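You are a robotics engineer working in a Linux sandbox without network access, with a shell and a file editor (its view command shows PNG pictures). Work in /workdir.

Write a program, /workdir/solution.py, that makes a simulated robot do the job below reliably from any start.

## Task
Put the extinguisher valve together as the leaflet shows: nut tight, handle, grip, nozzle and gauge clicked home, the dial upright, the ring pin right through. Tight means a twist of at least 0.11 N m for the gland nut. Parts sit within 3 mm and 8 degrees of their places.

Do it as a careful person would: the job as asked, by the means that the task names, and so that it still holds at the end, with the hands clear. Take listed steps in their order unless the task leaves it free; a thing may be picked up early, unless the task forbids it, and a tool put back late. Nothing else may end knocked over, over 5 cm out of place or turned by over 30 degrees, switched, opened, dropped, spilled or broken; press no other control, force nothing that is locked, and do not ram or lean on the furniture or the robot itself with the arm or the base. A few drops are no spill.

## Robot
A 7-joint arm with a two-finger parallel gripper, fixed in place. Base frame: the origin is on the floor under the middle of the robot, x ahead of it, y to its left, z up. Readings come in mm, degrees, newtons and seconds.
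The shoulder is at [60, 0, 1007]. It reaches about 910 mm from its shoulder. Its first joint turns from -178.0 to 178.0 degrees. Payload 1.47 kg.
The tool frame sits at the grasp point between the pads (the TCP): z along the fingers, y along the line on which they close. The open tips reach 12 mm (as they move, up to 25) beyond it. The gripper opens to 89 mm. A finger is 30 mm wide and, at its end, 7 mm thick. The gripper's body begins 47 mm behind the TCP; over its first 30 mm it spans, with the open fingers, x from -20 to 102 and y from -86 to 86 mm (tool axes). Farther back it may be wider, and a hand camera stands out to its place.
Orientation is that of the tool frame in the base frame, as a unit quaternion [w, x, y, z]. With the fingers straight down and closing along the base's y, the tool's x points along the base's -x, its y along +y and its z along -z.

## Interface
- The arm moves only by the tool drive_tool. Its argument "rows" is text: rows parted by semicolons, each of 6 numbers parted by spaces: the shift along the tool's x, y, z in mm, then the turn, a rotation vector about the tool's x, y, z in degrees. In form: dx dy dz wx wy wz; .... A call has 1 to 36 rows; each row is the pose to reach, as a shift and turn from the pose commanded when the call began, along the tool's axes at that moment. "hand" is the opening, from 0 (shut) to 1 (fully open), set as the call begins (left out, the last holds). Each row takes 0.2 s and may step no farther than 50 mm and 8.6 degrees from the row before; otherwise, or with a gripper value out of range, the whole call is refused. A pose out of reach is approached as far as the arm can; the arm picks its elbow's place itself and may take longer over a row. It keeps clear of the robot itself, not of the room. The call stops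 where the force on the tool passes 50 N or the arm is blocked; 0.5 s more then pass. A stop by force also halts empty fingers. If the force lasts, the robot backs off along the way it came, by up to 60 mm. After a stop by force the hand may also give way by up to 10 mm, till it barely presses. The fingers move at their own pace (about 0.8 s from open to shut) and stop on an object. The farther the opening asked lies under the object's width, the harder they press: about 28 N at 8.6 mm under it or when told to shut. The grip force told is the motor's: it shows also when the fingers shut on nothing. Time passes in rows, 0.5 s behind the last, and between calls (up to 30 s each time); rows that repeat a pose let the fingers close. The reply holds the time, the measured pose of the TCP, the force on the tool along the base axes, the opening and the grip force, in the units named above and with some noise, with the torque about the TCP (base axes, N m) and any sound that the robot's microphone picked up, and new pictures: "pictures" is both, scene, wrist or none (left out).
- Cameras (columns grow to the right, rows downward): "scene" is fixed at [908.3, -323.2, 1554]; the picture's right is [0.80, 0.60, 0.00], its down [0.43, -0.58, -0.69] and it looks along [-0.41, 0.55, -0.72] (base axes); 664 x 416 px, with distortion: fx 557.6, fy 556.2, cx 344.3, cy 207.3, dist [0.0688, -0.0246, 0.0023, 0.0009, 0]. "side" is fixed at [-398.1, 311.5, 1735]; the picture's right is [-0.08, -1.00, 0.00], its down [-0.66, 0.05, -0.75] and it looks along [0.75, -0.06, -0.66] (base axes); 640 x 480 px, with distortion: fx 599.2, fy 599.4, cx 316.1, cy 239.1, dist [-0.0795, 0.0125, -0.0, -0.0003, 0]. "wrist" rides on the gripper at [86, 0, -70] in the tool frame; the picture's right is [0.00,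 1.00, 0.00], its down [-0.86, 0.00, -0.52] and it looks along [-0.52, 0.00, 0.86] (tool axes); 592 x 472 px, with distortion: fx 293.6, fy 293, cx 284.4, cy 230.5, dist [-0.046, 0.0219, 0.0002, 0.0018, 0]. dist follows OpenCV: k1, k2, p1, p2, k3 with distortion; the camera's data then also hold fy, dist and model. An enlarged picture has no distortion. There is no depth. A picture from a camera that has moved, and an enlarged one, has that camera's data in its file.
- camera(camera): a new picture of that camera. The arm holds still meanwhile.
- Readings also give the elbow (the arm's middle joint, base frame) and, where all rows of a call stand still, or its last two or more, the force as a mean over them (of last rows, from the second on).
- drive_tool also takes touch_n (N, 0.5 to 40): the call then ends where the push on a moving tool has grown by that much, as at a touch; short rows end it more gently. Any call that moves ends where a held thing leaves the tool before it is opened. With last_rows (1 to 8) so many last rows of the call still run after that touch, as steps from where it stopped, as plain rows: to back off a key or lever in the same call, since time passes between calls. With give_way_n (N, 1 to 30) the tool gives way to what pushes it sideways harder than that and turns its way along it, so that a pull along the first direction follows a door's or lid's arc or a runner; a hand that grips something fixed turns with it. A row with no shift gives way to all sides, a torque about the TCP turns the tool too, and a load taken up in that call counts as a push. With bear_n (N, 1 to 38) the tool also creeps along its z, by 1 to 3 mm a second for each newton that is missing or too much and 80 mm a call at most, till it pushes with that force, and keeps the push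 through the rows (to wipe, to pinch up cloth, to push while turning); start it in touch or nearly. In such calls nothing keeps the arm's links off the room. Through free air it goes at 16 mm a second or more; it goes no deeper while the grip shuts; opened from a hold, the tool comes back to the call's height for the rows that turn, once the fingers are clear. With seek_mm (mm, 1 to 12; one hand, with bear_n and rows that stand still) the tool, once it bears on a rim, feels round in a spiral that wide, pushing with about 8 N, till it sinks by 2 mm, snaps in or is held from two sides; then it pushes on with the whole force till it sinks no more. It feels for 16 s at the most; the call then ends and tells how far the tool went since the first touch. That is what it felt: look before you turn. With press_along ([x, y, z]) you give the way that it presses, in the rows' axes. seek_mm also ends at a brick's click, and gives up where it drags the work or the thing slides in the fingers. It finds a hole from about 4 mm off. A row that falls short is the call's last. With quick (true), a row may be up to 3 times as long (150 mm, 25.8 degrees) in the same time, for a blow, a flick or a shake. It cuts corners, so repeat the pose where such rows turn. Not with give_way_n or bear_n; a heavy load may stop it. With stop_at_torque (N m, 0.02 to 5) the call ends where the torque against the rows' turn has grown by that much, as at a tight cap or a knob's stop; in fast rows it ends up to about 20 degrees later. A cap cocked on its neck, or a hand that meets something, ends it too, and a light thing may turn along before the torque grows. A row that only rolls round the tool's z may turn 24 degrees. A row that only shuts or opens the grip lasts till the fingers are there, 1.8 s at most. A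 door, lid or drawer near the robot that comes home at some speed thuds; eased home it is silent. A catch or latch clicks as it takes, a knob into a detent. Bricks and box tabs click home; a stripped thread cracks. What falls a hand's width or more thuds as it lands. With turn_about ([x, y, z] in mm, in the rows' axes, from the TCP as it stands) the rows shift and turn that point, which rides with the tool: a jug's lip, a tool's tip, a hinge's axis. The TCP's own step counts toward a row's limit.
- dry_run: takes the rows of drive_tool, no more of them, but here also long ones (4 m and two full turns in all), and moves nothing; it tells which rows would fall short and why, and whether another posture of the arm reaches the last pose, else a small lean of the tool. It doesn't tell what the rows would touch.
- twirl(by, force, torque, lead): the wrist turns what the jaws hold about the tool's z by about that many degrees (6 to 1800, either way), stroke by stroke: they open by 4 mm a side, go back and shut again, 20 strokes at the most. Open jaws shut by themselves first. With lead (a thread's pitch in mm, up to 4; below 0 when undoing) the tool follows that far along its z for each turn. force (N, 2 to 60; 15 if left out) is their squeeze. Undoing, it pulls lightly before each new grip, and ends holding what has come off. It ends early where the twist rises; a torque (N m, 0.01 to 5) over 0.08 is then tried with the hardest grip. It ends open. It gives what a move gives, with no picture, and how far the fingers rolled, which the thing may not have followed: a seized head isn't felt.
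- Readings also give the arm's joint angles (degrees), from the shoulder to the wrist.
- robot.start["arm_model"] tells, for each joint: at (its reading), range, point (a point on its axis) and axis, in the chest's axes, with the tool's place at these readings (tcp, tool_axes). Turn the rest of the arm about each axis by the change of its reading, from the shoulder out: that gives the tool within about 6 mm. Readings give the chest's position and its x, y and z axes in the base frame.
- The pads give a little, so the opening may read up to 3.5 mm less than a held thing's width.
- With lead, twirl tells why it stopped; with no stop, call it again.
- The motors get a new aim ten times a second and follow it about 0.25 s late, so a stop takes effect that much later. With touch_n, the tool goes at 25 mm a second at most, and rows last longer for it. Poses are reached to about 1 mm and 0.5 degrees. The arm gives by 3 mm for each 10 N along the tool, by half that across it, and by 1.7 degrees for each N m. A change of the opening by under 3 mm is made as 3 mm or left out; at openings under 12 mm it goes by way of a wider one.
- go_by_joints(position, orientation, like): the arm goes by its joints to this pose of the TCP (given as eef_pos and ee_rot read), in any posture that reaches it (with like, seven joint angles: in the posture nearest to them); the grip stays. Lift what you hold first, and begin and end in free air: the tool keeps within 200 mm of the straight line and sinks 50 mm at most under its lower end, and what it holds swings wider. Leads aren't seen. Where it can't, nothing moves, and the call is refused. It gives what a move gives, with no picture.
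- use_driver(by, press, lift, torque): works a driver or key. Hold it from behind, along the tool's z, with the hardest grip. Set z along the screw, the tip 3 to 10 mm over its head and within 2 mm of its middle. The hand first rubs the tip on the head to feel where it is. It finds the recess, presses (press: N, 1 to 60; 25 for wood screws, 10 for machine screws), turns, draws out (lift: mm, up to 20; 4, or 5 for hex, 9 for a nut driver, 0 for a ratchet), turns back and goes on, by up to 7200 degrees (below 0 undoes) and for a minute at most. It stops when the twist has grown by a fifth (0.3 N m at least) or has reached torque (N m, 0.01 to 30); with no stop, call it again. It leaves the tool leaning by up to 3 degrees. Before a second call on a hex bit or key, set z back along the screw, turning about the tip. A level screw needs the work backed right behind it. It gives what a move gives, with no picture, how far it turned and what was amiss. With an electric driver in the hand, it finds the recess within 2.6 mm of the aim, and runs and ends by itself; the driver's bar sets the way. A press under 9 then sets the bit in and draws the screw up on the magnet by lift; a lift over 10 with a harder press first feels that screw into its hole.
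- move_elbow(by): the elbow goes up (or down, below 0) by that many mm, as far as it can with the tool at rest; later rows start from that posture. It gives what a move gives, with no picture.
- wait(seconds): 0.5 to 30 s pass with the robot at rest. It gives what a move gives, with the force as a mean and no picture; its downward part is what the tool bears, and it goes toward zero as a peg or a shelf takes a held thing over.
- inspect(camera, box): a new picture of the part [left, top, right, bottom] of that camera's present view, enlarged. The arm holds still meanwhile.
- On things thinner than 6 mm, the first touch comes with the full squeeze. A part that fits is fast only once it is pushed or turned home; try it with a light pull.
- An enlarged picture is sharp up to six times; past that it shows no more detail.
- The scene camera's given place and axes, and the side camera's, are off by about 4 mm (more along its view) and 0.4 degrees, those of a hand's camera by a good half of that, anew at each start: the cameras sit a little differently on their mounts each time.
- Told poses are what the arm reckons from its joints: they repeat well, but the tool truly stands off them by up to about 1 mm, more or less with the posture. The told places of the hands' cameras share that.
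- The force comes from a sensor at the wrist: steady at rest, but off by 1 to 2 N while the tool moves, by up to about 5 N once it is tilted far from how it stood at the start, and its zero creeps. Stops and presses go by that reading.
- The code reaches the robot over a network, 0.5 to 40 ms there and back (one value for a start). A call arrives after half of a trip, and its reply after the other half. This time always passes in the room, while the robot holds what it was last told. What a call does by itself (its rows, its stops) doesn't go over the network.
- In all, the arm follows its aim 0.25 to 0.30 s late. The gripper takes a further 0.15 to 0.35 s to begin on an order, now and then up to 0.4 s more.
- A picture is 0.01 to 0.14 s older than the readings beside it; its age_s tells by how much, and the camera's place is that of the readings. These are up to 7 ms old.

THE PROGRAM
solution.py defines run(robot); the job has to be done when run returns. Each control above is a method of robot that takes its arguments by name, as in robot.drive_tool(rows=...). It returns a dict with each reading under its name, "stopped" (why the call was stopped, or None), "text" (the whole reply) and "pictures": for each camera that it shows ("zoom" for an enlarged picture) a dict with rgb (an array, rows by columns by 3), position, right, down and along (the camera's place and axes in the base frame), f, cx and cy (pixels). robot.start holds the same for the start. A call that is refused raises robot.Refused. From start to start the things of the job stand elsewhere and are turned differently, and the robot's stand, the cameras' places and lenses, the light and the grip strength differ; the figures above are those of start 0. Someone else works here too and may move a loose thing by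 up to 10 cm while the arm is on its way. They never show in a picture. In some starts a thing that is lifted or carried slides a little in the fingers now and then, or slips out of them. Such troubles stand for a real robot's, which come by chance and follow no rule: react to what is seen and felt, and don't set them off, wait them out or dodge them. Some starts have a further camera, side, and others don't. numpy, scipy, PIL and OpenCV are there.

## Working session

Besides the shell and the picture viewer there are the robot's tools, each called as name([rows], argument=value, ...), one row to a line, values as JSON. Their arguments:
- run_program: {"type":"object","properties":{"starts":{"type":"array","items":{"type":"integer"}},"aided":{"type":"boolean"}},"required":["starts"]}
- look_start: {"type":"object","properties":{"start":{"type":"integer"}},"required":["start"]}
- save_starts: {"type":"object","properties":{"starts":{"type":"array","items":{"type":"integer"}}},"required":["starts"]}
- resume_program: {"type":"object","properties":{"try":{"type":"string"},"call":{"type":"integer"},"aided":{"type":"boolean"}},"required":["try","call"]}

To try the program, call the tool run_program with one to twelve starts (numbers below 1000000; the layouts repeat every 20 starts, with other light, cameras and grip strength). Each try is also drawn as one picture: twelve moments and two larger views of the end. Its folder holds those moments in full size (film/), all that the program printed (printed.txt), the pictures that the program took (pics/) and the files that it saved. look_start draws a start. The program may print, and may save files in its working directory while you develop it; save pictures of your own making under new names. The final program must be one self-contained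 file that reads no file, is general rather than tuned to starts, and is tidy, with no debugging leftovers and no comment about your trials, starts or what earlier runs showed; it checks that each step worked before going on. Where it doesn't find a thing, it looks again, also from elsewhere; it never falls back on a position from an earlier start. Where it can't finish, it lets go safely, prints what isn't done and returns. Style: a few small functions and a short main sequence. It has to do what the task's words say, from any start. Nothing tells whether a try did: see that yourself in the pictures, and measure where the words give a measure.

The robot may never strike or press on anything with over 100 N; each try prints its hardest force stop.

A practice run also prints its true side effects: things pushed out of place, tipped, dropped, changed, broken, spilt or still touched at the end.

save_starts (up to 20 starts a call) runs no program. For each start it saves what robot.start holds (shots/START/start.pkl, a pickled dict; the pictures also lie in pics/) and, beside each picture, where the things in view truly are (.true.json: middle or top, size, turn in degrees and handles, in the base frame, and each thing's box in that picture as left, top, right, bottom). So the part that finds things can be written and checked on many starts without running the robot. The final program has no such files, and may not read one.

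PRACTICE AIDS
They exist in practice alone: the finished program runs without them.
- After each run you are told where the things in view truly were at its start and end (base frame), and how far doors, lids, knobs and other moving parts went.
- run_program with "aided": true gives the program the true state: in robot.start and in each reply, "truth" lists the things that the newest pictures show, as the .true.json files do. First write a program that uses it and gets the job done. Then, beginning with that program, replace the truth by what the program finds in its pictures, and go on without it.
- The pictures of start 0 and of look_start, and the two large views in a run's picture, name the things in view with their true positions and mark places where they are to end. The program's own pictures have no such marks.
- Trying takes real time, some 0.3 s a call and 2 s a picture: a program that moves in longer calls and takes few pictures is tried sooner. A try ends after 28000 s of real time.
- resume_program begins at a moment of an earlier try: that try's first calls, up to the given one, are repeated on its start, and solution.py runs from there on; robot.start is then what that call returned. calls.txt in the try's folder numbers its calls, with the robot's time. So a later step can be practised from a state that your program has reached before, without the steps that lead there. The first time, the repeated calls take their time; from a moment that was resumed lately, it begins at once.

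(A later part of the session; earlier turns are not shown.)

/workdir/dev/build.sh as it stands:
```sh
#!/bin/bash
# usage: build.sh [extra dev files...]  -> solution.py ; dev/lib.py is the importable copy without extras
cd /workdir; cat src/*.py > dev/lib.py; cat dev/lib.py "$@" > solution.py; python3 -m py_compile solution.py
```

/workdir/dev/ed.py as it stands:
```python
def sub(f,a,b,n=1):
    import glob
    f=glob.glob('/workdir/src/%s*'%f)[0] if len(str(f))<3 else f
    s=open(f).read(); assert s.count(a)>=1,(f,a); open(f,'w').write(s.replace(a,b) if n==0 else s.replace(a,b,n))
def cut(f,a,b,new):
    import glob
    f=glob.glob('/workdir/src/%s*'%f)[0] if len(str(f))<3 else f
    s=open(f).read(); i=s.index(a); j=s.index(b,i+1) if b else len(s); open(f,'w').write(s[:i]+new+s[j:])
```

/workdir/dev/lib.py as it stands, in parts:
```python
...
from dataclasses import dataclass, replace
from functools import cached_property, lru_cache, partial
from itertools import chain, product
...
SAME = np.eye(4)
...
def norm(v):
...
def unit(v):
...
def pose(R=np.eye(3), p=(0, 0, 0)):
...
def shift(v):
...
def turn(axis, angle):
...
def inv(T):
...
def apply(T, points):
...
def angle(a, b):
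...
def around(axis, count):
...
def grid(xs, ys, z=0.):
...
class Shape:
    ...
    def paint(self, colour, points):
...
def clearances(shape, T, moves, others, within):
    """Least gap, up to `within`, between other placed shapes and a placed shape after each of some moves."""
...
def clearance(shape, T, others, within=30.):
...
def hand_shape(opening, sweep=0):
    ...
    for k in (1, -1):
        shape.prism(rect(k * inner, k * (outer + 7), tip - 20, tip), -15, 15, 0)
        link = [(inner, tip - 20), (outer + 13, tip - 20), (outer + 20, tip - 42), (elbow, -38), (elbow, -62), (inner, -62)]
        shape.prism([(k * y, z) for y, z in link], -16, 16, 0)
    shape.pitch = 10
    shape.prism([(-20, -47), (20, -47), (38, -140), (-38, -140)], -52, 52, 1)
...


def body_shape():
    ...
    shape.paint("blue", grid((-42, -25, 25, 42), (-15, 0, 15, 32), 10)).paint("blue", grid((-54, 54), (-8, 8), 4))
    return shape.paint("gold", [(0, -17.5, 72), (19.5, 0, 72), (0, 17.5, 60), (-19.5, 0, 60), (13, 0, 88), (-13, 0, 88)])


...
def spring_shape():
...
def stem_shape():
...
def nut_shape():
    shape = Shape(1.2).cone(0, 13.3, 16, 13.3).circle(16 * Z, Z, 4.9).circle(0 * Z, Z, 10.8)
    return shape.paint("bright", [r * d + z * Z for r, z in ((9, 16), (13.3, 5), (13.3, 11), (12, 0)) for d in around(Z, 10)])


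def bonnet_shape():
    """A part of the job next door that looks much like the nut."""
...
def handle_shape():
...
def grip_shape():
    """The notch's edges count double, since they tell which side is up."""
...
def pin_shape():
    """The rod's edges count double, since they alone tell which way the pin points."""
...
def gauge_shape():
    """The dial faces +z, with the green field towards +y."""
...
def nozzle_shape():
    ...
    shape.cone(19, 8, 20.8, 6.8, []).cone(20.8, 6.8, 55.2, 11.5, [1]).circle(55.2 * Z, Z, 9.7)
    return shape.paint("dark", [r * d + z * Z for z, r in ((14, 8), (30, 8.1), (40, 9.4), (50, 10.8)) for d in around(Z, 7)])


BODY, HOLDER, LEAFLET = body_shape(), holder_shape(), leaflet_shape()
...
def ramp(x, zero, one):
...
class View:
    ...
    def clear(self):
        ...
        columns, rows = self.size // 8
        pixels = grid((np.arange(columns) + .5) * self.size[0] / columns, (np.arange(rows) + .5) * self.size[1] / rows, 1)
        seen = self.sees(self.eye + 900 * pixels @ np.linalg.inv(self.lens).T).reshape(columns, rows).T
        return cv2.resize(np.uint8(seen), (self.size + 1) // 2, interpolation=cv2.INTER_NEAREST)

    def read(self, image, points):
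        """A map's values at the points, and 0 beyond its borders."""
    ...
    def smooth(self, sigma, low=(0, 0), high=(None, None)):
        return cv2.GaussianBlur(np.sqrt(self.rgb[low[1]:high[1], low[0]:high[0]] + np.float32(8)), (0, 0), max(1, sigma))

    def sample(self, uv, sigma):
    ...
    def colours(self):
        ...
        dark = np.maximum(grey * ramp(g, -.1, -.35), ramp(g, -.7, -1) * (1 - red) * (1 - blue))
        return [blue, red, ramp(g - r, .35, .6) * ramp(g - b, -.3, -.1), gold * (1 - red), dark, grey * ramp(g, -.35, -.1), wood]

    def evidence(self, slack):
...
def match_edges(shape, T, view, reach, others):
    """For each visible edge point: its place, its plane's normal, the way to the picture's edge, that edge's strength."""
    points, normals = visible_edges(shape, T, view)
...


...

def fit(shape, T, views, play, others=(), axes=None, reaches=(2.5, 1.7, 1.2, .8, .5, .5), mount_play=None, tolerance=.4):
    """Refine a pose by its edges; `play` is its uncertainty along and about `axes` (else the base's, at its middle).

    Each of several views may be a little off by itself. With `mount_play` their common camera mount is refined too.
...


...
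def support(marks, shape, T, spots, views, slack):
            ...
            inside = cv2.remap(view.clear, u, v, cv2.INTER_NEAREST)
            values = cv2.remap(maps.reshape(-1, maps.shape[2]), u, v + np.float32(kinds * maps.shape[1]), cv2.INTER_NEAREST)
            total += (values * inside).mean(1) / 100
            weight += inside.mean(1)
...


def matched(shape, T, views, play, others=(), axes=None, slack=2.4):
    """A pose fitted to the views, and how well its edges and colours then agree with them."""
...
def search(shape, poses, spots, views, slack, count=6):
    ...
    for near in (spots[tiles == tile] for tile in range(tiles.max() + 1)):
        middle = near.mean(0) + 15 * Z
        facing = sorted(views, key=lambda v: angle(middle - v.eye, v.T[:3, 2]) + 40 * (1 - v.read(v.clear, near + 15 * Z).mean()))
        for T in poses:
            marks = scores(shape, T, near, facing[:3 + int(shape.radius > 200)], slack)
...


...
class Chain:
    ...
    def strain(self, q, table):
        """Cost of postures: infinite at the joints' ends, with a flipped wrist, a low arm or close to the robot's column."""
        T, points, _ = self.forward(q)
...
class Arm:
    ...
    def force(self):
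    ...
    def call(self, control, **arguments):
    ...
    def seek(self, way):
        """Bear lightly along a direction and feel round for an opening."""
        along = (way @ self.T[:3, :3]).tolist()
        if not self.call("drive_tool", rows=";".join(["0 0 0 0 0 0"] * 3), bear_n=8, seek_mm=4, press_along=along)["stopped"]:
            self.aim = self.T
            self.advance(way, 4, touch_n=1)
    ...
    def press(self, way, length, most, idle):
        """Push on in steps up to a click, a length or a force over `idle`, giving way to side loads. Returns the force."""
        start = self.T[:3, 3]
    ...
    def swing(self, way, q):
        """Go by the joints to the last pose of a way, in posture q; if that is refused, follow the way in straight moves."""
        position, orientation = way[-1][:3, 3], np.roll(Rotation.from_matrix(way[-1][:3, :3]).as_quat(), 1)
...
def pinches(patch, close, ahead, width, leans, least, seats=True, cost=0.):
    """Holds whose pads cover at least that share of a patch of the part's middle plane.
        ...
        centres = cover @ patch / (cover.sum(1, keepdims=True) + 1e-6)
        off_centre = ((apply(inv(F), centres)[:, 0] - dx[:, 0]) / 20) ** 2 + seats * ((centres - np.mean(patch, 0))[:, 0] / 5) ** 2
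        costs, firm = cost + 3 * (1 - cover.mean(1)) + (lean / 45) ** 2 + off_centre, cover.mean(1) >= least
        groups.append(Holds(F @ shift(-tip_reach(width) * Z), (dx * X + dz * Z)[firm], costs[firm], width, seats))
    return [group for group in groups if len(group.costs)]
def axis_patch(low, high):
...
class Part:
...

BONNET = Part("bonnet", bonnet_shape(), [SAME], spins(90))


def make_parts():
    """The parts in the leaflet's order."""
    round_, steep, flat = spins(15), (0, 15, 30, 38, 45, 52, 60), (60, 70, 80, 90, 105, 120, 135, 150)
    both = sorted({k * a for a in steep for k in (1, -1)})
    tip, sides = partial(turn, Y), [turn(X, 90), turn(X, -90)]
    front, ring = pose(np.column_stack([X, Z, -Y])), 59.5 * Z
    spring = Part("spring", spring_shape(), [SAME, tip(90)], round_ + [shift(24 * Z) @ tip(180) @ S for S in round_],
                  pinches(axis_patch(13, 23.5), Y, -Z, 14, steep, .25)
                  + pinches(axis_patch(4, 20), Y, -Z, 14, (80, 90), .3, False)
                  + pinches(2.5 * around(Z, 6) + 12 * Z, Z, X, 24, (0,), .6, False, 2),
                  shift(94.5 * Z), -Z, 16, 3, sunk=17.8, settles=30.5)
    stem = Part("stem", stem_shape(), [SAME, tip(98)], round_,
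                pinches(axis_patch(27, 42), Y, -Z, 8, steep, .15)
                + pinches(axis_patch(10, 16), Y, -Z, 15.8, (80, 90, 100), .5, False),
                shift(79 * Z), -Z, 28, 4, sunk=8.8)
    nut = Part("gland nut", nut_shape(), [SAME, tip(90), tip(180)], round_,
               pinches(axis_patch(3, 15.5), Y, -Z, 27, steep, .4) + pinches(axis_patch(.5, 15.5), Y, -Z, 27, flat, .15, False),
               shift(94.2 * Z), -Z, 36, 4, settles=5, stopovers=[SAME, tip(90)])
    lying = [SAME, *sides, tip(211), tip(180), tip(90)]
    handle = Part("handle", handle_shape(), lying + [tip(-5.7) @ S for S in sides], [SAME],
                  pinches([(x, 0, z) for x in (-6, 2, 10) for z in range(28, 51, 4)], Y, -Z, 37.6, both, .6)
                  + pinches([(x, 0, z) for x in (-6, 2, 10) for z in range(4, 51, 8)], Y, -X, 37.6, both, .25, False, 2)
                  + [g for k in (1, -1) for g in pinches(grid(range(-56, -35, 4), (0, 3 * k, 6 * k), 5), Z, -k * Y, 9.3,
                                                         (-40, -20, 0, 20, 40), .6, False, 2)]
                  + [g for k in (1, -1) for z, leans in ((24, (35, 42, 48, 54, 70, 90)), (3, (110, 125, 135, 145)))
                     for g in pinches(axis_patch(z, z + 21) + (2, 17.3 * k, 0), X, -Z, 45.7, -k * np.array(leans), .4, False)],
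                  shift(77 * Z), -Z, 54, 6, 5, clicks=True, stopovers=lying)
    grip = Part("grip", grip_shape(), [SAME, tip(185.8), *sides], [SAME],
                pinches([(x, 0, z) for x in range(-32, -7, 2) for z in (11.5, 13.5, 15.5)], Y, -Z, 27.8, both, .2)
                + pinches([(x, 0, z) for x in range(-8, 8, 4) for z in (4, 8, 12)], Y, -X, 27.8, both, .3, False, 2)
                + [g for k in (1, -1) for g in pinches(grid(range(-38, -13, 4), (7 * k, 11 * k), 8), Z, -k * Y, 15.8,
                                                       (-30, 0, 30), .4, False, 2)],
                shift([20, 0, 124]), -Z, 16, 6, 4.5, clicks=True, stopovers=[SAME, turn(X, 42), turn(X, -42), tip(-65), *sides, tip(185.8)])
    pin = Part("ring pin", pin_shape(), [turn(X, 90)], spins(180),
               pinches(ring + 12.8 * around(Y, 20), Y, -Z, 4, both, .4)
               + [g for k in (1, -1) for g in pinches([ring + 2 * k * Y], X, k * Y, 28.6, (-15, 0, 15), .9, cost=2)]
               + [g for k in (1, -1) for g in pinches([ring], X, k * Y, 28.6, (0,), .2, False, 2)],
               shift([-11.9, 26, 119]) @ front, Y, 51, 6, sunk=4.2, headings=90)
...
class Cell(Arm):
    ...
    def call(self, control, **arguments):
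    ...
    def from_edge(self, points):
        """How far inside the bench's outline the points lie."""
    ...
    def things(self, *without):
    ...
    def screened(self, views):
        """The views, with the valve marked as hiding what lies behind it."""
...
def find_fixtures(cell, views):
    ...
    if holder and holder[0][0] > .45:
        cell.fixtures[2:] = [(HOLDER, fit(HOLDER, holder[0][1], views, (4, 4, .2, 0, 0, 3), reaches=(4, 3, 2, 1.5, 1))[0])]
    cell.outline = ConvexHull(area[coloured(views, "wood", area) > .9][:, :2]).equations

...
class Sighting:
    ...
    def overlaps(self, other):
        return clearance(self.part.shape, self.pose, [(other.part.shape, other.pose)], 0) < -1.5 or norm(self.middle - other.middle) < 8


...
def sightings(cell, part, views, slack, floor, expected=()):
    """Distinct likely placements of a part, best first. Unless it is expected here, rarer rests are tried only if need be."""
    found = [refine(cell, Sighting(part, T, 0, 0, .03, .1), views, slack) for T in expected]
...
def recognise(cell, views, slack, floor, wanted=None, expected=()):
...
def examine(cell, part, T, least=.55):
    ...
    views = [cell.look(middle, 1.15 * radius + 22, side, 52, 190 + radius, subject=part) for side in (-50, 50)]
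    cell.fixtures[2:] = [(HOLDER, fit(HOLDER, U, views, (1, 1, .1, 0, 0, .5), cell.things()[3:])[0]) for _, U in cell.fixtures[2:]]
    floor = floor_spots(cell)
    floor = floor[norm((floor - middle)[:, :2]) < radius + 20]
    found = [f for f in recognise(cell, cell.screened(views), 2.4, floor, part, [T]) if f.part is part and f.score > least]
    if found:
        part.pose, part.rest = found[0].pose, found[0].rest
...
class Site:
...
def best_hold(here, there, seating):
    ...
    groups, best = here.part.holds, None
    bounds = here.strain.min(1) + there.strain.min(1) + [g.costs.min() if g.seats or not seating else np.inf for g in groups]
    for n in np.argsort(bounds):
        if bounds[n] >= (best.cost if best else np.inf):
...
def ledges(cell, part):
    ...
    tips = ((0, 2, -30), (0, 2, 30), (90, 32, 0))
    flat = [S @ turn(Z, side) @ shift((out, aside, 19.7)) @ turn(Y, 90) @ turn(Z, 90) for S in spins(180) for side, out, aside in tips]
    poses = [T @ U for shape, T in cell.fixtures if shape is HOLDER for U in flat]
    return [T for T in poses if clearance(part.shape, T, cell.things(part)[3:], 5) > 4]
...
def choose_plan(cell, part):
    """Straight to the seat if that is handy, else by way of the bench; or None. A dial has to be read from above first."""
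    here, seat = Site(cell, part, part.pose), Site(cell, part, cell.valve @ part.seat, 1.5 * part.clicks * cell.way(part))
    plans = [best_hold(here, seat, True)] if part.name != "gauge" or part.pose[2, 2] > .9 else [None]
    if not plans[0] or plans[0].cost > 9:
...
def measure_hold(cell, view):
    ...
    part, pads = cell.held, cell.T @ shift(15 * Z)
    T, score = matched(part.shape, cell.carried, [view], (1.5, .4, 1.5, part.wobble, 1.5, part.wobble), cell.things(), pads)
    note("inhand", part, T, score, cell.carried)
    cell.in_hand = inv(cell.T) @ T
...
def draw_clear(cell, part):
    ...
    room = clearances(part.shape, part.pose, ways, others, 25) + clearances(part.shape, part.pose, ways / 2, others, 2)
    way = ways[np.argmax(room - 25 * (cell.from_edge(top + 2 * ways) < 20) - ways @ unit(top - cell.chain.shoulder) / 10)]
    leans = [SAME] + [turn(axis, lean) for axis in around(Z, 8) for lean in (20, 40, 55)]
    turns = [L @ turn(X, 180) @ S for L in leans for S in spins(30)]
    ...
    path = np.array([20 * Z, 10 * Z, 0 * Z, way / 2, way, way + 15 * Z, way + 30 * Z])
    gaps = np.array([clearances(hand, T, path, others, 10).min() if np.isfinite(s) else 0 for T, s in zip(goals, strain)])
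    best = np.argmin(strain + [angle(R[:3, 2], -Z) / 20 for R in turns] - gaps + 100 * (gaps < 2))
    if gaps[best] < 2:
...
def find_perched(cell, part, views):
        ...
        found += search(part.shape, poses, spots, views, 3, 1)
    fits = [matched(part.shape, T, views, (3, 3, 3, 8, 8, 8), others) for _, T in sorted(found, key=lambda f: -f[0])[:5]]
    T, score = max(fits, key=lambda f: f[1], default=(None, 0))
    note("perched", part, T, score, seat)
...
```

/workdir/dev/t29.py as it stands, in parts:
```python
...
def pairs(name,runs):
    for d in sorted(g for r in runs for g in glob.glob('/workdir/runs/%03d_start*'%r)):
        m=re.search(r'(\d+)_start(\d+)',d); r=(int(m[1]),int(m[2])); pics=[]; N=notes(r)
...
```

```bash
cd /workdir && cp dev/lib.py /tmp/lib_039.py && dev/py - <<'EOF'
from ed import *
sub(2,"""        link = [(inner, tip - 20), (outer + 13, tip - 20), (outer + 20, tip - 42), (elbow, -38), (elbow, -62), (inner, -62)]
""","""        link = [(inner, tip - 20), (outer + 13, tip - 20), (outer + 20, tip - 42),
                (elbow, -38), (elbow, -62), (inner, -62)]
""")
sub(2,"""    return shape.paint("gold", [(0, -17.5, 72), (19.5, 0, 72), (0, 17.5, 60), (-19.5, 0, 60), (13, 0, 88), (-13, 0, 88)])
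""","""    brass = [(0, -17.5, 72), (19.5, 0, 72), (0, 17.5, 60), (-19.5, 0, 60), (13, 0, 88), (-13, 0, 88)]
    return shape.paint("gold", brass)
""")
sub(2,"""    return shape.paint("bright", [r * d + z * Z for r, z in ((9, 16), (13.3, 5), (13.3, 11), (12, 0)) for d in around(Z, 10)])
""","""    rings = (9, 16), (13.3, 5), (13.3, 11), (12, 0)
    return shape.paint("bright", [r * d + z * Z for r, z in rings for d in around(Z, 10)])
""")
sub(2,"""    return shape.paint("dark", [r * d + z * Z for z, r in ((14, 8), (30, 8.1), (40, 9.4), (50, 10.8)) for d in around(Z, 7)])
""","""    rings = (8, 14), (8.1, 30), (9.4, 40), (10.8, 50)
    return shape.paint("dark", [r * d + z * Z for r, z in rings for d in around(Z, 7)])
""")
sub(3,"""        pixels = grid((np.arange(columns) + .5) * self.size[0] / columns, (np.arange(rows) + .5) * self.size[1] / rows, 1)
""","""        pixels = grid(np.arange(columns) + .5, np.arange(rows) + .5, 1) * [*self.size / (columns, rows), 1]
""")
sub(3,"""        return cv2.GaussianBlur(np.sqrt(self.rgb[low[1]:high[1], low[0]:high[0]] + np.float32(8)), (0, 0), max(1, sigma))
""","""        piece = self.rgb[low[1]:high[1], low[0]:high[0]]
        return cv2.GaussianBlur(np.sqrt(piece + np.float32(8)), (0, 0), max(1, sigma))
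""")
sub(3,"""        return [blue, red, ramp(g - r, .35, .6) * ramp(g - b, -.3, -.1), gold * (1 - red), dark, grey * ramp(g, -.35, -.1), wood]
""","""        green = ramp(g - r, .35, .6) * ramp(g - b, -.3, -.1)
        return [blue, red, green, gold * (1 - red), dark, grey * ramp(g, -.35, -.1), wood]
""")
sub(3,"For each visible edge point: its place, its plane's normal, the way to the picture's edge, that edge's strength.","For each visible edge point: its place, its plane's normal, the way to the picture's edge and its strength.")
sub(3,"""def fit(shape, T, views, play, others=(), axes=None, reaches=(2.5, 1.7, 1.2, .8, .5, .5), mount_play=None, tolerance=.4):
""","""def fit(shape, T, views, play, others=(), axes=None, reaches=(2.5, 1.7, 1.2, .8, .5, .5), mount_play=None,
        tolerance=.4):
""")
sub(3,"""            values = cv2.remap(maps.reshape(-1, maps.shape[2]), u, v + np.float32(kinds * maps.shape[1]), cv2.INTER_NEAREST)
""","""            stacked = maps.reshape(-1, maps.shape[2])
            values = cv2.remap(stacked, u, v + np.float32(kinds * maps.shape[1]), cv2.INTER_NEAREST)
""")
sub(3,"""        middle = near.mean(0) + 15 * Z
        facing = sorted(views, key=lambda v: angle(middle - v.eye, v.T[:3, 2]) + 40 * (1 - v.read(v.clear, near + 15 * Z).mean()))
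""","""        tops = near + 15 * Z
        facing = sorted(views, key=lambda v: angle(tops.mean(0) - v.eye, v.T[:3, 2]) - 40 * v.read(v.clear, tops).mean())
""".replace("        facing = sorted(views, key=lambda v: angle(tops.mean(0) - v.eye, v.T[:3, 2]) - 40 * v.read(v.clear, tops).mean())","""        askance = [angle(tops.mean(0) - v.eye, v.T[:3, 2]) - 40 * v.read(v.clear, tops).mean() for v in views]
        facing = [views[i] for i in np.argsort(askance, kind="stable")]"""))
sub(4,"Cost of postures: infinite at the joints' ends, with a flipped wrist, a low arm or close to the robot's column.","Cost of postures: infinite at the joints' ends, with a flipped wrist, a low arm or near the column.")
sub(4,"""        along = (way @ self.T[:3, :3]).tolist()
        if not self.call("drive_tool", rows=";".join(["0 0 0 0 0 0"] * 3), bear_n=8, seek_mm=4, press_along=along)["stopped"]:
""","""        along, still = (way @ self.T[:3, :3]).tolist(), ";".join(["0 0 0 0 0 0"] * 3)
        if not self.call("drive_tool", rows=still, bear_n=8, seek_mm=4, press_along=along)["stopped"]:
""")
sub(4,"Push on in steps up to a click, a length or a force over `idle`, giving way to side loads. Returns the force.","Push on up to a click, a length or a force over `idle`, giving way to side loads. Returns the force.")
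sub(4,"Go by the joints to the last pose of a way, in posture q; if that is refused, follow the way in straight moves.","Go by the joints to the last pose of a way, in posture q; if refused, follow the way in straight moves.")
sub(5,"""        off_centre = ((apply(inv(F), centres)[:, 0] - dx[:, 0]) / 20) ** 2 + seats * ((centres - np.mean(patch, 0))[:, 0] / 5) ** 2
        costs, firm = cost + 3 * (1 - cover.mean(1)) + (lean / 45) ** 2 + off_centre, cover.mean(1) >= least
""","""        off_pad, off_push = apply(inv(F), centres)[:, 0] - dx[:, 0], (centres - np.mean(patch, 0))[:, 0]
        costs = cost + 3 * (1 - cover.mean(1)) + (lean / 45) ** 2 + (off_pad / 20) ** 2 + seats * (off_push / 5) ** 2
        firm = cover.mean(1) >= least
""")
cut(5,'BONNET = Part("bonnet"',None,'''BONNET = Part("bonnet", bonnet_shape(), [SAME], spins(90))
ROUND, ON_SIDES = spins(15), [turn(X, 90), turn(X, -90)]
FROM_FRONT = pose(np.column_stack([X, Z, -Y]))
STEEP, FLAT = (0, 15, 30, 38, 45, 52, 60), (60, 70, 80, 90, 105, 120, 135, 150)      # leans of the hand
EITHER_WAY = sorted({k * lean for lean in STEEP for k in (1, -1)})


def tipped(by):
    return turn(Y, by)


def spring():
    holds = pinches(axis_patch(13, 23.5), Y, -Z, 14, STEEP, .25)
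    holds += pinches(axis_patch(4, 20), Y, -Z, 14, (80, 90), .3, False)
    holds += pinches(2.5 * around(Z, 6) + 12 * Z, Z, X, 24, (0,), .6, False, 2)
    symmetries = ROUND + [shift(24 * Z) @ tipped(180) @ S for S in ROUND]
    return Part("spring", spring_shape(), [SAME, tipped(90)], symmetries, holds,
                seat=shift(94.5 * Z), way=-Z, lead=16, touch=3, sunk=17.8, settles=30.5)


def stem():
    holds = pinches(axis_patch(27, 42), Y, -Z, 8, STEEP, .15)
    holds += pinches(axis_patch(10, 16), Y, -Z, 15.8, (80, 90, 100), .5, False)
    return Part("stem", stem_shape(), [SAME, tipped(98)], ROUND, holds,
                seat=shift(79 * Z), way=-Z, lead=28, touch=4, sunk=8.8)


def gland_nut():
    holds = pinches(axis_patch(3, 15.5), Y, -Z, 27, STEEP, .4)
    holds += pinches(axis_patch(.5, 15.5), Y, -Z, 27, FLAT, .15, False)
    return Part("gland nut", nut_shape(), [SAME, tipped(90), tipped(180)], ROUND, holds,
                seat=shift(94.2 * Z), way=-Z, lead=36, touch=4, settles=5, stopovers=[SAME, tipped(90)])


def handle():
    holds = pinches([(x, 0, z) for x in (-6, 2, 10) for z in range(28, 51, 4)], Y, -Z, 37.6, EITHER_WAY, .6)
    holds += pinches([(x, 0, z) for x in (-6, 2, 10) for z in range(4, 51, 8)], Y, -X, 37.6, EITHER_WAY, .25, False, 2)
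    for k in (1, -1):
        lever = grid(range(-56, -35, 4), (0, 3 * k, 6 * k), 5)
        holds += pinches(lever, Z, -k * Y, 9.3, (-40, -20, 0, 20, 40), .6, False, 2)
    for k, (z, leans) in product((1, -1), ((24, (35, 42, 48, 54, 70, 90)), (3, (110, 125, 135, 145)))):
        holds += pinches(axis_patch(z, z + 21) + (2, 17.3 * k, 0), X, -Z, 45.7, -k * np.array(leans), .4, False)
    lying = [SAME, *ON_SIDES, tipped(211), tipped(180), tipped(90)]
    return Part("handle", handle_shape(), lying + [tipped(-5.7) @ S for S in ON_SIDES], [SAME], holds,
                seat=shift(77 * Z), way=-Z, lead=54, touch=6, entered=5, clicks=True, stopovers=lying)


def grip():
    holds = pinches([(x, 0, z) for x in range(-32, -7, 2) for z in (11.5, 13.5, 15.5)], Y, -Z, 27.8, EITHER_WAY, .2)
    holds += pinches([(x, 0, z) for x in range(-8, 8, 4) for z in (4, 8, 12)], Y, -X, 27.8, EITHER_WAY, .3, False, 2)
    for k in (1, -1):
        holds += pinches(grid(range(-38, -13, 4), (7 * k, 11 * k), 8), Z, -k * Y, 15.8, (-30, 0, 30), .4, False, 2)
    stopovers = [SAME, turn(X, 42), turn(X, -42), tipped(-65), *ON_SIDES, tipped(185.8)]
    return Part("grip", grip_shape(), [SAME, tipped(185.8), *ON_SIDES], [SAME], holds,
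                seat=shift([20, 0, 124]), way=-Z, lead=16, touch=6, entered=4.5, clicks=True, stopovers=stopovers)


def ring_pin():
    ring = 59.5 * Z
    holds = pinches(ring + 12.8 * around(Y, 20), Y, -Z, 4, EITHER_WAY, .4)
    holds += [g for k in (1, -1) for g in pinches([ring + 2 * k * Y], X, k * Y, 28.6, (-15, 0, 15), .9, cost=2)]
    holds += [g for k in (1, -1) for g in pinches([ring], X, k * Y, 28.6, (0,), .2, False, 2)]
    return Part("ring pin", pin_shape(), [turn(X, 90)], spins(180), holds,
                seat=shift([-11.9, 26, 119]) @ FROM_FRONT, way=Y, lead=51, touch=6, sunk=4.2, headings=90)


def gauge():
    holds = [g for S in ROUND for g in pinches(axis_patch(12, 23), S[:3, 1], -Z, 30, STEEP, .55)]
    holds += [g for S in spins(30) for g in pinches(axis_patch(10.5, 23), S[:3, 1], -Z, 30, FLAT[3:], .2, False)]
    for d in around(Z, 12):
        holds += pinches(np.outer(range(6, 14), d) + 17 * Z, Z, -d, 16, (0,), .5, False, 2)
    on_rim, aslant = ([tipped(by) @ S for S in spins(90)] for by in (90, 41))
    return Part("gauge", gauge_shape(), [SAME, *on_rim, *aslant, tipped(180)], [SAME], holds,
                seat=shift([0, -19.2, 60]) @ FROM_FRONT, way=Y, lead=17, touch=6, entered=4.5, sunk=8.8, clicks=True,
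                stopovers=[SAME, *on_rim])


def nozzle():
    holds = pinches(axis_patch(32, 41), Y, -Z, 19.4, (45, 60, 70, 80, 86, 95), .4)
    holds += pinches(axis_patch(51, 55), Y, -Z, 23, STEEP[2:] + FLAT[1:4], .8, False)
    holds += pinches(axis_patch(10, 19), Y, Z, 16, STEEP[2:] + FLAT[1:4], .3, False)
    holds += pinches(2.5 * around(Z, 6) + 27.6 * Z, Z, X, 55.2, (0,), .6, False, 2)
    return Part("nozzle", nozzle_shape(), [tipped(85.7), tipped(180), SAME], ROUND, holds,
                seat=shift([21, 0, 60]) @ tipped(90), way=-X, lead=17, touch=3, entered=6.8, sunk=8.8, clicks=True,
                wobble=3, stopovers=[tipped(85.7), tipped(180)])


def make_parts():
    """The parts in the leaflet's order."""
    return [spring(), stem(), gland_nut(), handle(), grip(), ring_pin(), gauge(), nozzle()]


''')
sub(1,"from functools import cached_property, lru_cache, partial","from functools import cached_property, lru_cache")
sub(7,"""        cell.fixtures[2:] = [(HOLDER, fit(HOLDER, holder[0][1], views, (4, 4, .2, 0, 0, 3), reaches=(4, 3, 2, 1.5, 1))[0])]
""","""        T = fit(HOLDER, holder[0][1], views, (4, 4, .2, 0, 0, 3), reaches=(4, 3, 2, 1.5, 1))[0]
        cell.fixtures[2:] = [(HOLDER, T)]
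""")
sub(7,"""        return clearance(self.part.shape, self.pose, [(other.part.shape, other.pose)], 0) < -1.5 or norm(self.middle - other.middle) < 8
""","""        gap = clearance(self.part.shape, self.pose, [(other.part.shape, other.pose)], 0)
        return gap < -1.5 or norm(self.middle - other.middle) < 8
""")
sub(7,"Distinct likely placements of a part, best first. Unless it is expected here, rarer rests are tried only if need be.","Distinct likely placements of a part, best first. Unless it is expected here, rarer rests are a last resort.")
sub(7,"""    cell.fixtures[2:] = [(HOLDER, fit(HOLDER, U, views, (1, 1, .1, 0, 0, .5), cell.things()[3:])[0]) for _, U in cell.fixtures[2:]]
""","""    cell.fixtures[2:] = [(HOLDER, fit(HOLDER, U, views, (1, 1, .1, 0, 0, .5), cell.things()[3:])[0])
                         for _, U in cell.fixtures[2:]]
""")
sub(7,"""    found = [f for f in recognise(cell, cell.screened(views), 2.4, floor, part, [T]) if f.part is part and f.score > least]
""","""    found = recognise(cell, cell.screened(views), 2.4, floor, part, [T])
    found = [f for f in found if f.part is part and f.score > least]
""")
sub(8,"""    bounds = here.strain.min(1) + there.strain.min(1) + [g.costs.min() if g.seats or not seating else np.inf for g in groups]
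""","""    least = [group.costs.min() if group.seats or not seating else np.inf for group in groups]
    bounds = here.strain.min(1) + there.strain.min(1) + least
""")
sub(8,"""    flat = [S @ turn(Z, side) @ shift((out, aside, 19.7)) @ turn(Y, 90) @ turn(Z, 90) for S in spins(180) for side, out, aside in tips]
""","""    flat = [S @ turn(Z, side) @ shift((out, aside, 19.7)) @ tipped(90) @ turn(Z, 90)
            for S in spins(180) for side, out, aside in tips]
""")
sub(8,"Straight to the seat if that is handy, else by way of the bench; or None. A dial has to be read from above first.","Straight to the seat if that is handy, else by way of the bench; or None. A dial is first read from above.")
sub(8,"""    here, seat = Site(cell, part, part.pose), Site(cell, part, cell.valve @ part.seat, 1.5 * part.clicks * cell.way(part))
""","""    here = Site(cell, part, part.pose)
    seat = Site(cell, part, cell.valve @ part.seat, 1.5 * part.clicks * cell.way(part))
""")
sub(9,"""    T, score = matched(part.shape, cell.carried, [view], (1.5, .4, 1.5, part.wobble, 1.5, part.wobble), cell.things(), pads)
""","""    play = 1.5, .4, 1.5, part.wobble, 1.5, part.wobble
    T, score = matched(part.shape, cell.carried, [view], play, cell.things(), pads)
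""")
sub(9,"""    way = ways[np.argmax(room - 25 * (cell.from_edge(top + 2 * ways) < 20) - ways @ unit(top - cell.chain.shoulder) / 10)]
""","""    outward, off_bench = ways @ unit(top - cell.chain.shoulder), cell.from_edge(top + 2 * ways) < 20
    way = ways[np.argmax(room - 25 * off_bench - outward / 10)]
""")
sub(9,"""    gaps = np.array([clearances(hand, T, path, others, 10).min() if np.isfinite(s) else 0 for T, s in zip(goals, strain)])
""","""    gaps = np.array([clearances(hand, T, path, others, 10).min() if reached else 0
                     for T, reached in zip(goals, np.isfinite(strain))])
""")
sub(9,"""    fits = [matched(part.shape, T, views, (3, 3, 3, 8, 8, 8), others) for _, T in sorted(found, key=lambda f: -f[0])[:5]]
""","""    found.sort(key=lambda f: -f[0])
    fits = [matched(part.shape, T, views, (3, 3, 3, 8, 8, 8), others) for _, T in found[:5]]
""")
EOF
bash dev/build.sh dev/x_log.py dev/x_note.py; awk 'length>120 {print FILENAME":"FNR": "length}' src/*.py; cp /tmp/lib_039.py dev/lib039.py; dev/py - <<'EOF'
import lib, lib039, numpy as np
def same(a,b):
    if isinstance(a,(list,tuple)): return len(a)==len(b) and all(same(x,y) for x,y in zip(a,b))
    if hasattr(a,'__dict__'): return all(same(v,getattr(b,k)) for k,v in vars(a).items())
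    if a is None or isinstance(a,str): return a==b
    return np.shape(a)==np.shape(b) and np.allclose(a,b)
print([same(a,b) for a,b in zip(lib.make_parts(),lib039.make_parts())], same(lib.BODY,lib039.BODY))
EOF
rm dev/lib039.py
```

```text
[True, True, True, True, True, True, True, True] True
```

```bash
cd /workdir && cat > dev/final.py <<'EOF'
"""Write the final solution.py: the sources without the development notes."""
import ast, glob, re
text = "".join(open(f).read() for f in sorted(glob.glob("/workdir/src/*.py")))
text = re.sub(r"(?m)^ *note\(.*\)\n", "", text)
text = re.sub(r"\n+(# -{20,})", r"\n\n\n\1", text).rstrip() + "\n"
tree = ast.parse(text)
used = {n.id for n in ast.walk(tree) if isinstance(n, ast.Name) and isinstance(n.ctx, ast.Load)} | {n.attr for n in ast.walk(tree) if isinstance(n, ast.Attribute)}
defined = {n.name for n in ast.walk(tree) if isinstance(n, (ast.FunctionDef, ast.ClassDef))} | {a.asname or a.name for n in ast.walk(tree) if isinstance(n, (ast.Import, ast.ImportFrom)) for a in n.names}
defined |= {n.id for n in ast.walk(tree) if isinstance(n, ast.Name) and isinstance(n.ctx, ast.Store)}
print("unused:", sorted(d for d in defined - used if not d.startswith("_")))
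for f in ast.walk(tree):
    if isinstance(f, ast.FunctionDef):
        names = [n for n in ast.walk(f) if isinstance(n, ast.Name)]
        idle = {n.id for n in names if isinstance(n.ctx, ast.Store)} | {a.arg for a in f.args.args}
        idle -= {n.id for n in names if isinstance(n.ctx, ast.Load)} | {"_", "self"}
        if idle: print("idle in", f.name, idle)
open("/workdir/solution.py", "w").write(text)
print(text.count("\n"), "lines;", [w for w in ("note", "open(", "truth", "pickle") if w in text])
EOF
python3 dev/final.py; grep -n "note\b" solution.py; timeout 500 dev/py dev/mock.py 1 12 2>&1 | tail -3; tail -50 solution.py
```

```text
unused: ['run']
1781 lines; ['note']
1307:    """Survey the bench and note where each thing is most likely to be."""
1 11111111 250 calls 14s
12 11111111 280 calls 38s
            return draw_clear(cell, part)
        take(cell, part)
        if not part.plan.seating:
            return set_down(cell, part.plan.poses[1], part.plan.postures[1])
        part.seating = part.plan
        part.secured = insert(cell, part)
    check_seat(cell, part)


def install(cell, part):
    """Work on one part until it is home, putting right what goes wrong."""
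    troubles = 0
    for _ in range(18):
        try:
            if part.pose is None and part.seating:
                check_seat(cell, part)
            if part.home:
                return
            advance_part(cell, part)
        except Lost:
            raise
        except Trouble as trouble:
            print(f"{trouble}; trying again")
            recover(cell)
            troubles += 1
            if perched(cell, part):
                part.pose = None
            if part.plan:
                part.plan.group.costs = part.plan.group.costs + 1
            if troubles % 3 == 0 and not part.placed:
                take_stock(cell, 25 * (-1) ** troubles)
    raise Lost(f"the {part.name} could not be fitted")


def run(robot):
    cell = Cell(robot)
    parked = cell.T, cell.q
    try:
        find_valve(cell)
        take_stock(cell, 0)
        for part in cell.parts:
            install(cell, part)
        for part in cell.parts[4:-1]:       # see that the later steps have loosened nothing
            check_seat(cell, part)
            install(cell, part)
    except Trouble as trouble:
        print(f"Stopped: {trouble}. Not done: {', '.join(p.name for p in cell.parts if not p.home)}.")
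        recover(cell)
    with suppress(Trouble):
        cell.travel(*parked)
```

```bash
cd /workdir; cp solution.py /tmp/final_v1.py
```

```text
(no output)
```

run_program(starts=[100,101,102,103,104,105])

```text
start 100: the program ran to its end; ended at 1076 s after 563 calls; force stops 0; side effects: none; picture: runs/040_start100/film.png
truly, at the start (base frame, mm): valve spring middle [662.0, 330.0, 762.0], turned 8.0 degrees; valve stem middle [870.0, 199.0, 772.0], turned 142.0 degrees; ring pin middle [718.0, 150.0, 791.0], turned -41.0 degrees; gland nut middle [506.0, 187.0, 758.0], turned 143.0 degrees; carrying handle middle [553.0, 392.0, 769.0], turned -157.0 degrees; squeeze grip middle [395.0, 352.0, 758.0], turned -130.0 degrees; pressure gauge middle [745.0, 228.0, 762.0], turned 174.0 degrees; nozzle middle [722.0, 63.0, 786.0], turned 138.0 degrees
truly, at the end (base frame, mm): valve spring middle [617.0, 284.0, 826.0], turned 1.0 degrees; valve stem middle [617.0, 284.0, 851.0], turned -96.0 degrees; ring pin middle [600.0, 285.0, 870.0], turned 135.0 degrees; gland nut middle [617.0, 284.0, 848.0], turned 176.0 degrees; carrying handle middle [594.0, 307.0, 855.0], turned -45.0 degrees; squeeze grip middle [595.0, 305.0, 882.0], turned -45.0 degrees; pressure gauge middle [594.0, 262.0, 811.0], turned -45.0 degrees; nozzle middle [651.0, 250.0, 810.0], turned -134.0 degrees
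the spring slipped out of the fingers; trying again
the spring is no longer where it was; trying again
the grip is no longer where it was; trying again

start 101: the program ran to its end; ended at 1026 s after 544 calls; force stops 0; side effects: none; picture: runs/040_start101/film.png
truly, at the start (base frame, mm): valve spring middle [704.0, -18.0, 780.0], turned 93.0 degrees; valve stem middle [735.0, 194.0, 772.0], turned 18.0 degrees; ring pin middle [750.0, 78.0, 791.0], turned -46.0 degrees; gland nut middle [540.0, 121.0, 758.0], turned 66.0 degrees; carrying handle middle [563.0, 392.0, 769.0], turned -38.0 degrees; squeeze grip middle [440.0, 273.0, 758.0], turned -137.0 degrees; pressure gauge middle [851.0, 130.0, 762.0], turned -174.0 degrees; nozzle middle [747.0, -10.0, 786.0], turned 134.0 degrees
truly, at the end (base frame, mm): valve spring middle [617.0, 214.0, 826.0], turned 106.0 degrees; valve stem middle [616.0, 214.0, 851.0], turned 34.0 degrees; ring pin middle [600.0, 214.0, 870.0], turned 136.0 degrees; gland nut middle [617.0, 214.0, 848.0], turned 74.0 degrees; carrying handle middle [594.0, 237.0, 855.0], turned -45.0 degrees; squeeze grip middle [595.0, 235.0, 882.0], turned -45.0 degrees; pressure gauge middle [594.0, 191.0, 811.0], turned -45.0 degrees; nozzle middle [651.0, 179.0, 811.0], turned -134.0 degrees
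the gland nut is no longer where it was; trying again
the gauge has slid too far in the fingers; trying again

start 102: the program ran to its end; ended at 934 s after 498 calls; force stops 0; side effects: none; picture: runs/040_start102/film.png
truly, at the start (base frame, mm): valve spring middle [642.0, 187.0, 762.0], turned 7.0 degrees; valve stem middle [606.0, 221.0, 772.0], turned -73.0 degrees; ring pin middle [702.0, 92.0, 791.0], turned -62.0 degrees; gland nut middle [533.0, -40.0, 758.0], turned 146.0 degrees; carrying handle middle [516.0, 294.0, 769.0], turned -173.0 degrees; squeeze grip middle [363.0, 154.0, 758.0], turned 158.0 degrees; pressure gauge middle [683.0, -148.0, 762.0], turned -45.0 degrees; nozzle middle [719.0, -86.0, 759.0], turned -79.0 degrees
truly, at the end (base frame, mm): valve spring middle [547.0, 143.0, 826.0], turned 172.0 degrees; valve stem middle [546.0, 143.0, 851.0], turned -73.0 degrees; ring pin middle [529.0, 143.0, 870.0], turned 135.0 degrees; gland nut middle [546.0, 143.0, 848.0], turned -163.0 degrees; carrying handle middle [523.0, 166.0, 855.0], turned -45.0 degrees; squeeze grip middle [525.0, 164.0, 882.0], turned -45.0 degrees; pressure gauge middle [523.0, 120.0, 811.0], turned -45.0 degrees; nozzle middle [580.0, 108.0, 811.0], turned 47.0 degrees
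the spring is no longer where it was; trying again

start 103: the program ran to its end; ended at 1117 s after 605 calls; force stops 0; side effects: none; picture: runs/040_start103/film.png
truly, at the start (base frame, mm): valve spring middle [441.0, -227.0, 757.0], turned 0.0 degrees; valve stem middle [516.0, -334.0, 772.0], turned -84.0 degrees; ring pin middle [469.0, -273.0, 791.0], turned -91.0 degrees; gland nut middle [331.0, -76.0, 758.0], turned 138.0 degrees; carrying handle middle [518.0, 23.0, 769.0], turned 65.0 degrees; squeeze grip middle [354.0, 54.0, 758.0], turned -100.0 degrees; pressure gauge middle [545.0, -241.0, 762.0], turned -21.0 degrees; nozzle middle [442.0, -402.0, 759.0], turned 150.0 degrees; valve parts holder middle [406.0, -303.0, 762.0], turned -91.0 degrees; tap bonnet middle [417.0, -495.0, 759.0], turned 90.0 degrees; tap bonnet middle [487.0, -495.0, 759.0], turned 90.0 degrees; tap plunger middle [427.0, -560.0, 773.0], turned 90.0 degrees; tap plunger middle [487.0, -560.0, 773.0], turned 90.0 degrees; tap spring middle [427.0, -625.0, 767.0], turned 90.0 degrees; tap bonnet middle [557.0, -495.0, 759.0], turned 90.0 degrees; tap plunger middle [547.0, -560.0, 773.0], turned 90.0 degrees
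truly, at the end (base frame, mm): valve spring middle [437.0, -135.0, 826.0], turned -105.0 degrees; valve stem middle [437.0, -135.0, 851.0], turned -99.0 degrees; ring pin middle [426.0, -123.0, 870.0], turned -90.0 degrees; gland nut middle [437.0, -135.0, 848.0], turned 123.0 degrees; carrying handle middle [437.0, -102.0, 855.0], turned -90.0 degrees; squeeze grip middle [437.0, -105.0, 882.0], turned -90.0 degrees; pressure gauge middle [405.0, -135.0, 811.0], turned -90.0 degrees; nozzle middle [437.0, -183.0, 811.0], turned -179.0 degrees; valve parts holder middle [406.0, -303.0, 763.0], turned -91.0 degrees; tap bonnet middle [417.0, -495.0, 759.0], turned 90.0 degrees; tap bonnet middle [487.0, -495.0, 759.0], turned 90.0 degrees; tap plunger middle [427.0, -560.0, 773.0], turned 90.0 degrees; tap plunger middle [487.0, -560.0, 773.0], turned 90.0 degrees; tap spring middle [427.0, -625.0, 767.0], turned 90.0 degrees; tap bonnet middle [557.0, -495.0, 759.0], turned 90.0 degrees; tap plunger middle [547.0, -560.0, 773.0], turned 90.0 degrees
the handle met something as it was set down; trying again
the handle slipped out of the fingers; trying again

start 104: the program ran to its end; ended at 870 s after 458 calls; force stops 0; side effects: none; picture: runs/040_start104/film.png
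truly, at the start (base frame, mm): valve spring middle [645.0, -178.0, 762.0], turned 61.0 degrees; valve stem middle [464.0, -183.0, 772.0], turned -22.0 degrees; ring pin middle [575.0, -297.0, 791.0], turned -90.0 degrees; gland nut middle [512.0, -234.0, 758.0], turned 166.0 degrees; carrying handle middle [673.0, -49.0, 769.0], turned 160.0 degrees; squeeze grip middle [517.0, 16.0, 758.0], turned -37.0 degrees; pressure gauge middle [741.0, -469.0, 762.0], turned -30.0 degrees; nozzle middle [548.0, -443.0, 759.0], turned 61.0 degrees
truly, at the end (base frame, mm): valve spring middle [588.0, -184.0, 826.0], turned 43.0 degrees; valve stem middle [587.0, -185.0, 851.0], turned -7.0 degrees; ring pin middle [576.0, -173.0, 870.0], turned -91.0 degrees; gland nut middle [587.0, -185.0, 848.0], turned 170.0 degrees; carrying handle middle [587.0, -152.0, 855.0], turned -90.0 degrees; squeeze grip middle [587.0, -155.0, 882.0], turned -90.0 degrees; pressure gauge middle [555.0, -185.0, 811.0], turned -90.0 degrees; nozzle middle [587.0, -233.0, 811.0], turned -180.0 degrees
the handle slipped out of the fingers; trying again

start 105: the program ran to its end; ended at 836 s after 435 calls; force stops 0; side effects: none; picture: runs/040_start105/film.png
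truly, at the start (base frame, mm): valve spring middle [503.0, 62.0, 762.0], turned -178.0 degrees; valve stem middle [346.0, 274.0, 772.0], turned 18.0 degrees; ring pin middle [608.0, 216.0, 791.0], turned -43.0 degrees; gland nut middle [440.0, 176.0, 758.0], turned -122.0 degrees; carrying handle middle [390.0, 413.0, 769.0], turned -70.0 degrees; squeeze grip middle [270.0, 338.0, 758.0], turned -94.0 degrees; pressure gauge middle [725.0, 114.0, 762.0], turned 67.0 degrees; nozzle middle [673.0, 57.0, 759.0], turned -98.0 degrees
truly, at the end (base frame, mm): valve spring middle [475.0, 284.0, 826.0], turned 35.0 degrees; valve stem middle [475.0, 284.0, 851.0], turned -73.0 degrees; ring pin middle [459.0, 285.0, 870.0], turned -45.0 degrees; gland nut middle [475.0, 284.0, 848.0], turned -101.0 degrees; carrying handle middle [452.0, 307.0, 855.0], turned -45.0 degrees; squeeze grip middle [454.0, 306.0, 882.0], turned -45.0 degrees; pressure gauge middle [453.0, 262.0, 811.0], turned -45.0 degrees; nozzle middle [509.0, 249.0, 811.0], turned 40.0 degrees
```

View /workdir/runs/040_start103/film.png

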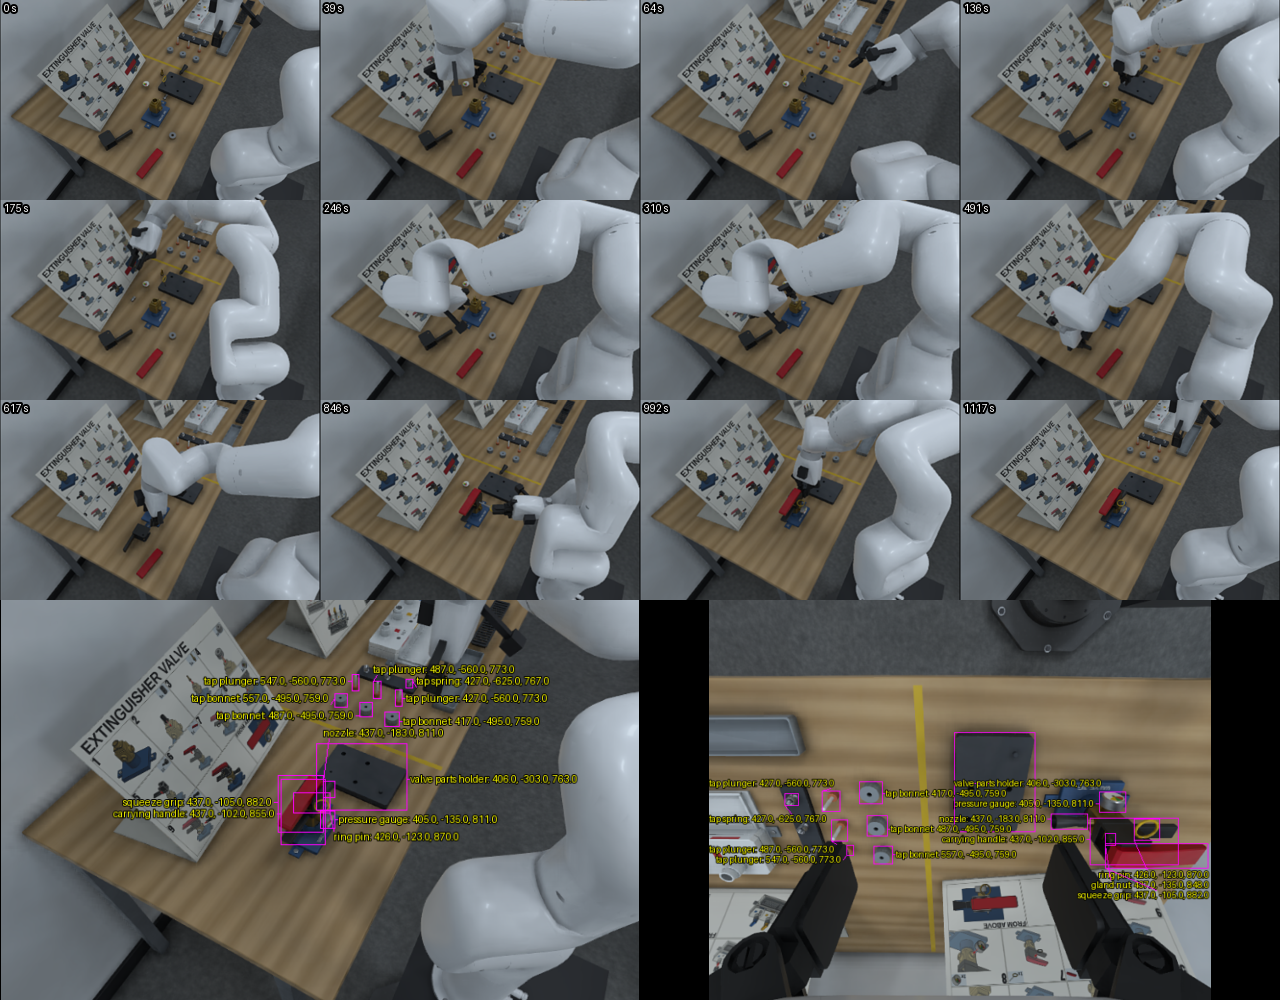

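```bash
cd /workdir; ls runs/040_start100 runs/040_start100/film; ls runs/040_start100/pics | tail -8; ls runs/040_start100/pics | wc -l; tail -12 runs/040_start100/calls.txt | cut -c1-200; grep -h twirl runs/040_*/calls.txt | cut -c1-260
```

```text
runs/040_start100:
calls.txt
film
film.png
pics
printed.txt
solution.py

runs/040_start100/film:
00_0s.png
01_38s.png
02_84s.png
03_120s.png
04_154s.png
05_250s.png
06_314s.png
07_432s.png
08_588s.png
09_827s.png
10_967s.png
11_1076s.png
599_zoom.json
599_zoom.png
601_zoom.json
601_zoom.png
606_zoom.json
606_zoom.png
612_zoom.json
612_zoom.png
226
549 1057.8 s go_by_joints
550 1059.7 s go_by_joints
551 1061.4 s go_by_joints
552 1062.4 s drive_tool
553 1062.4 s inspect
554 1063.9 s drive_tool
555 1065.6 s go_by_joints
556 1067.3 s go_by_joints
557 1069.0 s go_by_joints
558 1069.8 s drive_tool
559 1069.8 s inspect
560 1075.8 s go_by_joints
254 488.4 s twirl
255 525.2 s twirl
194 365.8 s twirl
195 410.9 s twirl
194 375.7 s twirl
195 413.6 s twirl
190 378.6 s twirl
191 415.7 s twirl
145 285.9 s twirl
146 321.6 s twirl
146 297.1 s twirl
147 334.1 s twirl
```

```bash
cd /workdir && cat > dev/ends.py <<'EOF'
"""ends.py RUN: sheet of the last close-ups of each try"""
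import sys, glob, cv2, numpy as np
rows=[]
for d in sorted(glob.glob('/workdir/runs/%03d_start*'%int(sys.argv[1]))):
    p=sorted(glob.glob(d+'/pics/*_zoom.png'),key=lambda f:int(f.split('/')[-1].split('_')[0]))
    ims=[cv2.resize(cv2.imread(f),(300,240),interpolation=cv2.INTER_AREA) for f in (p[-4],p[-2])]
    cv2.putText(ims[0],d.split('start')[-1],(4,18),0,.6,(0,255,255),2)
    rows.append(np.hstack(ims))
while len(rows)%2: rows.append(0*rows[0])
cv2.imwrite('/workdir/v/ends.png',np.vstack([np.hstack(rows[i:i+2]) for i in range(0,len(rows),2)]))
EOF
python3 dev/ends.py 40
```

```text
(no output)
```

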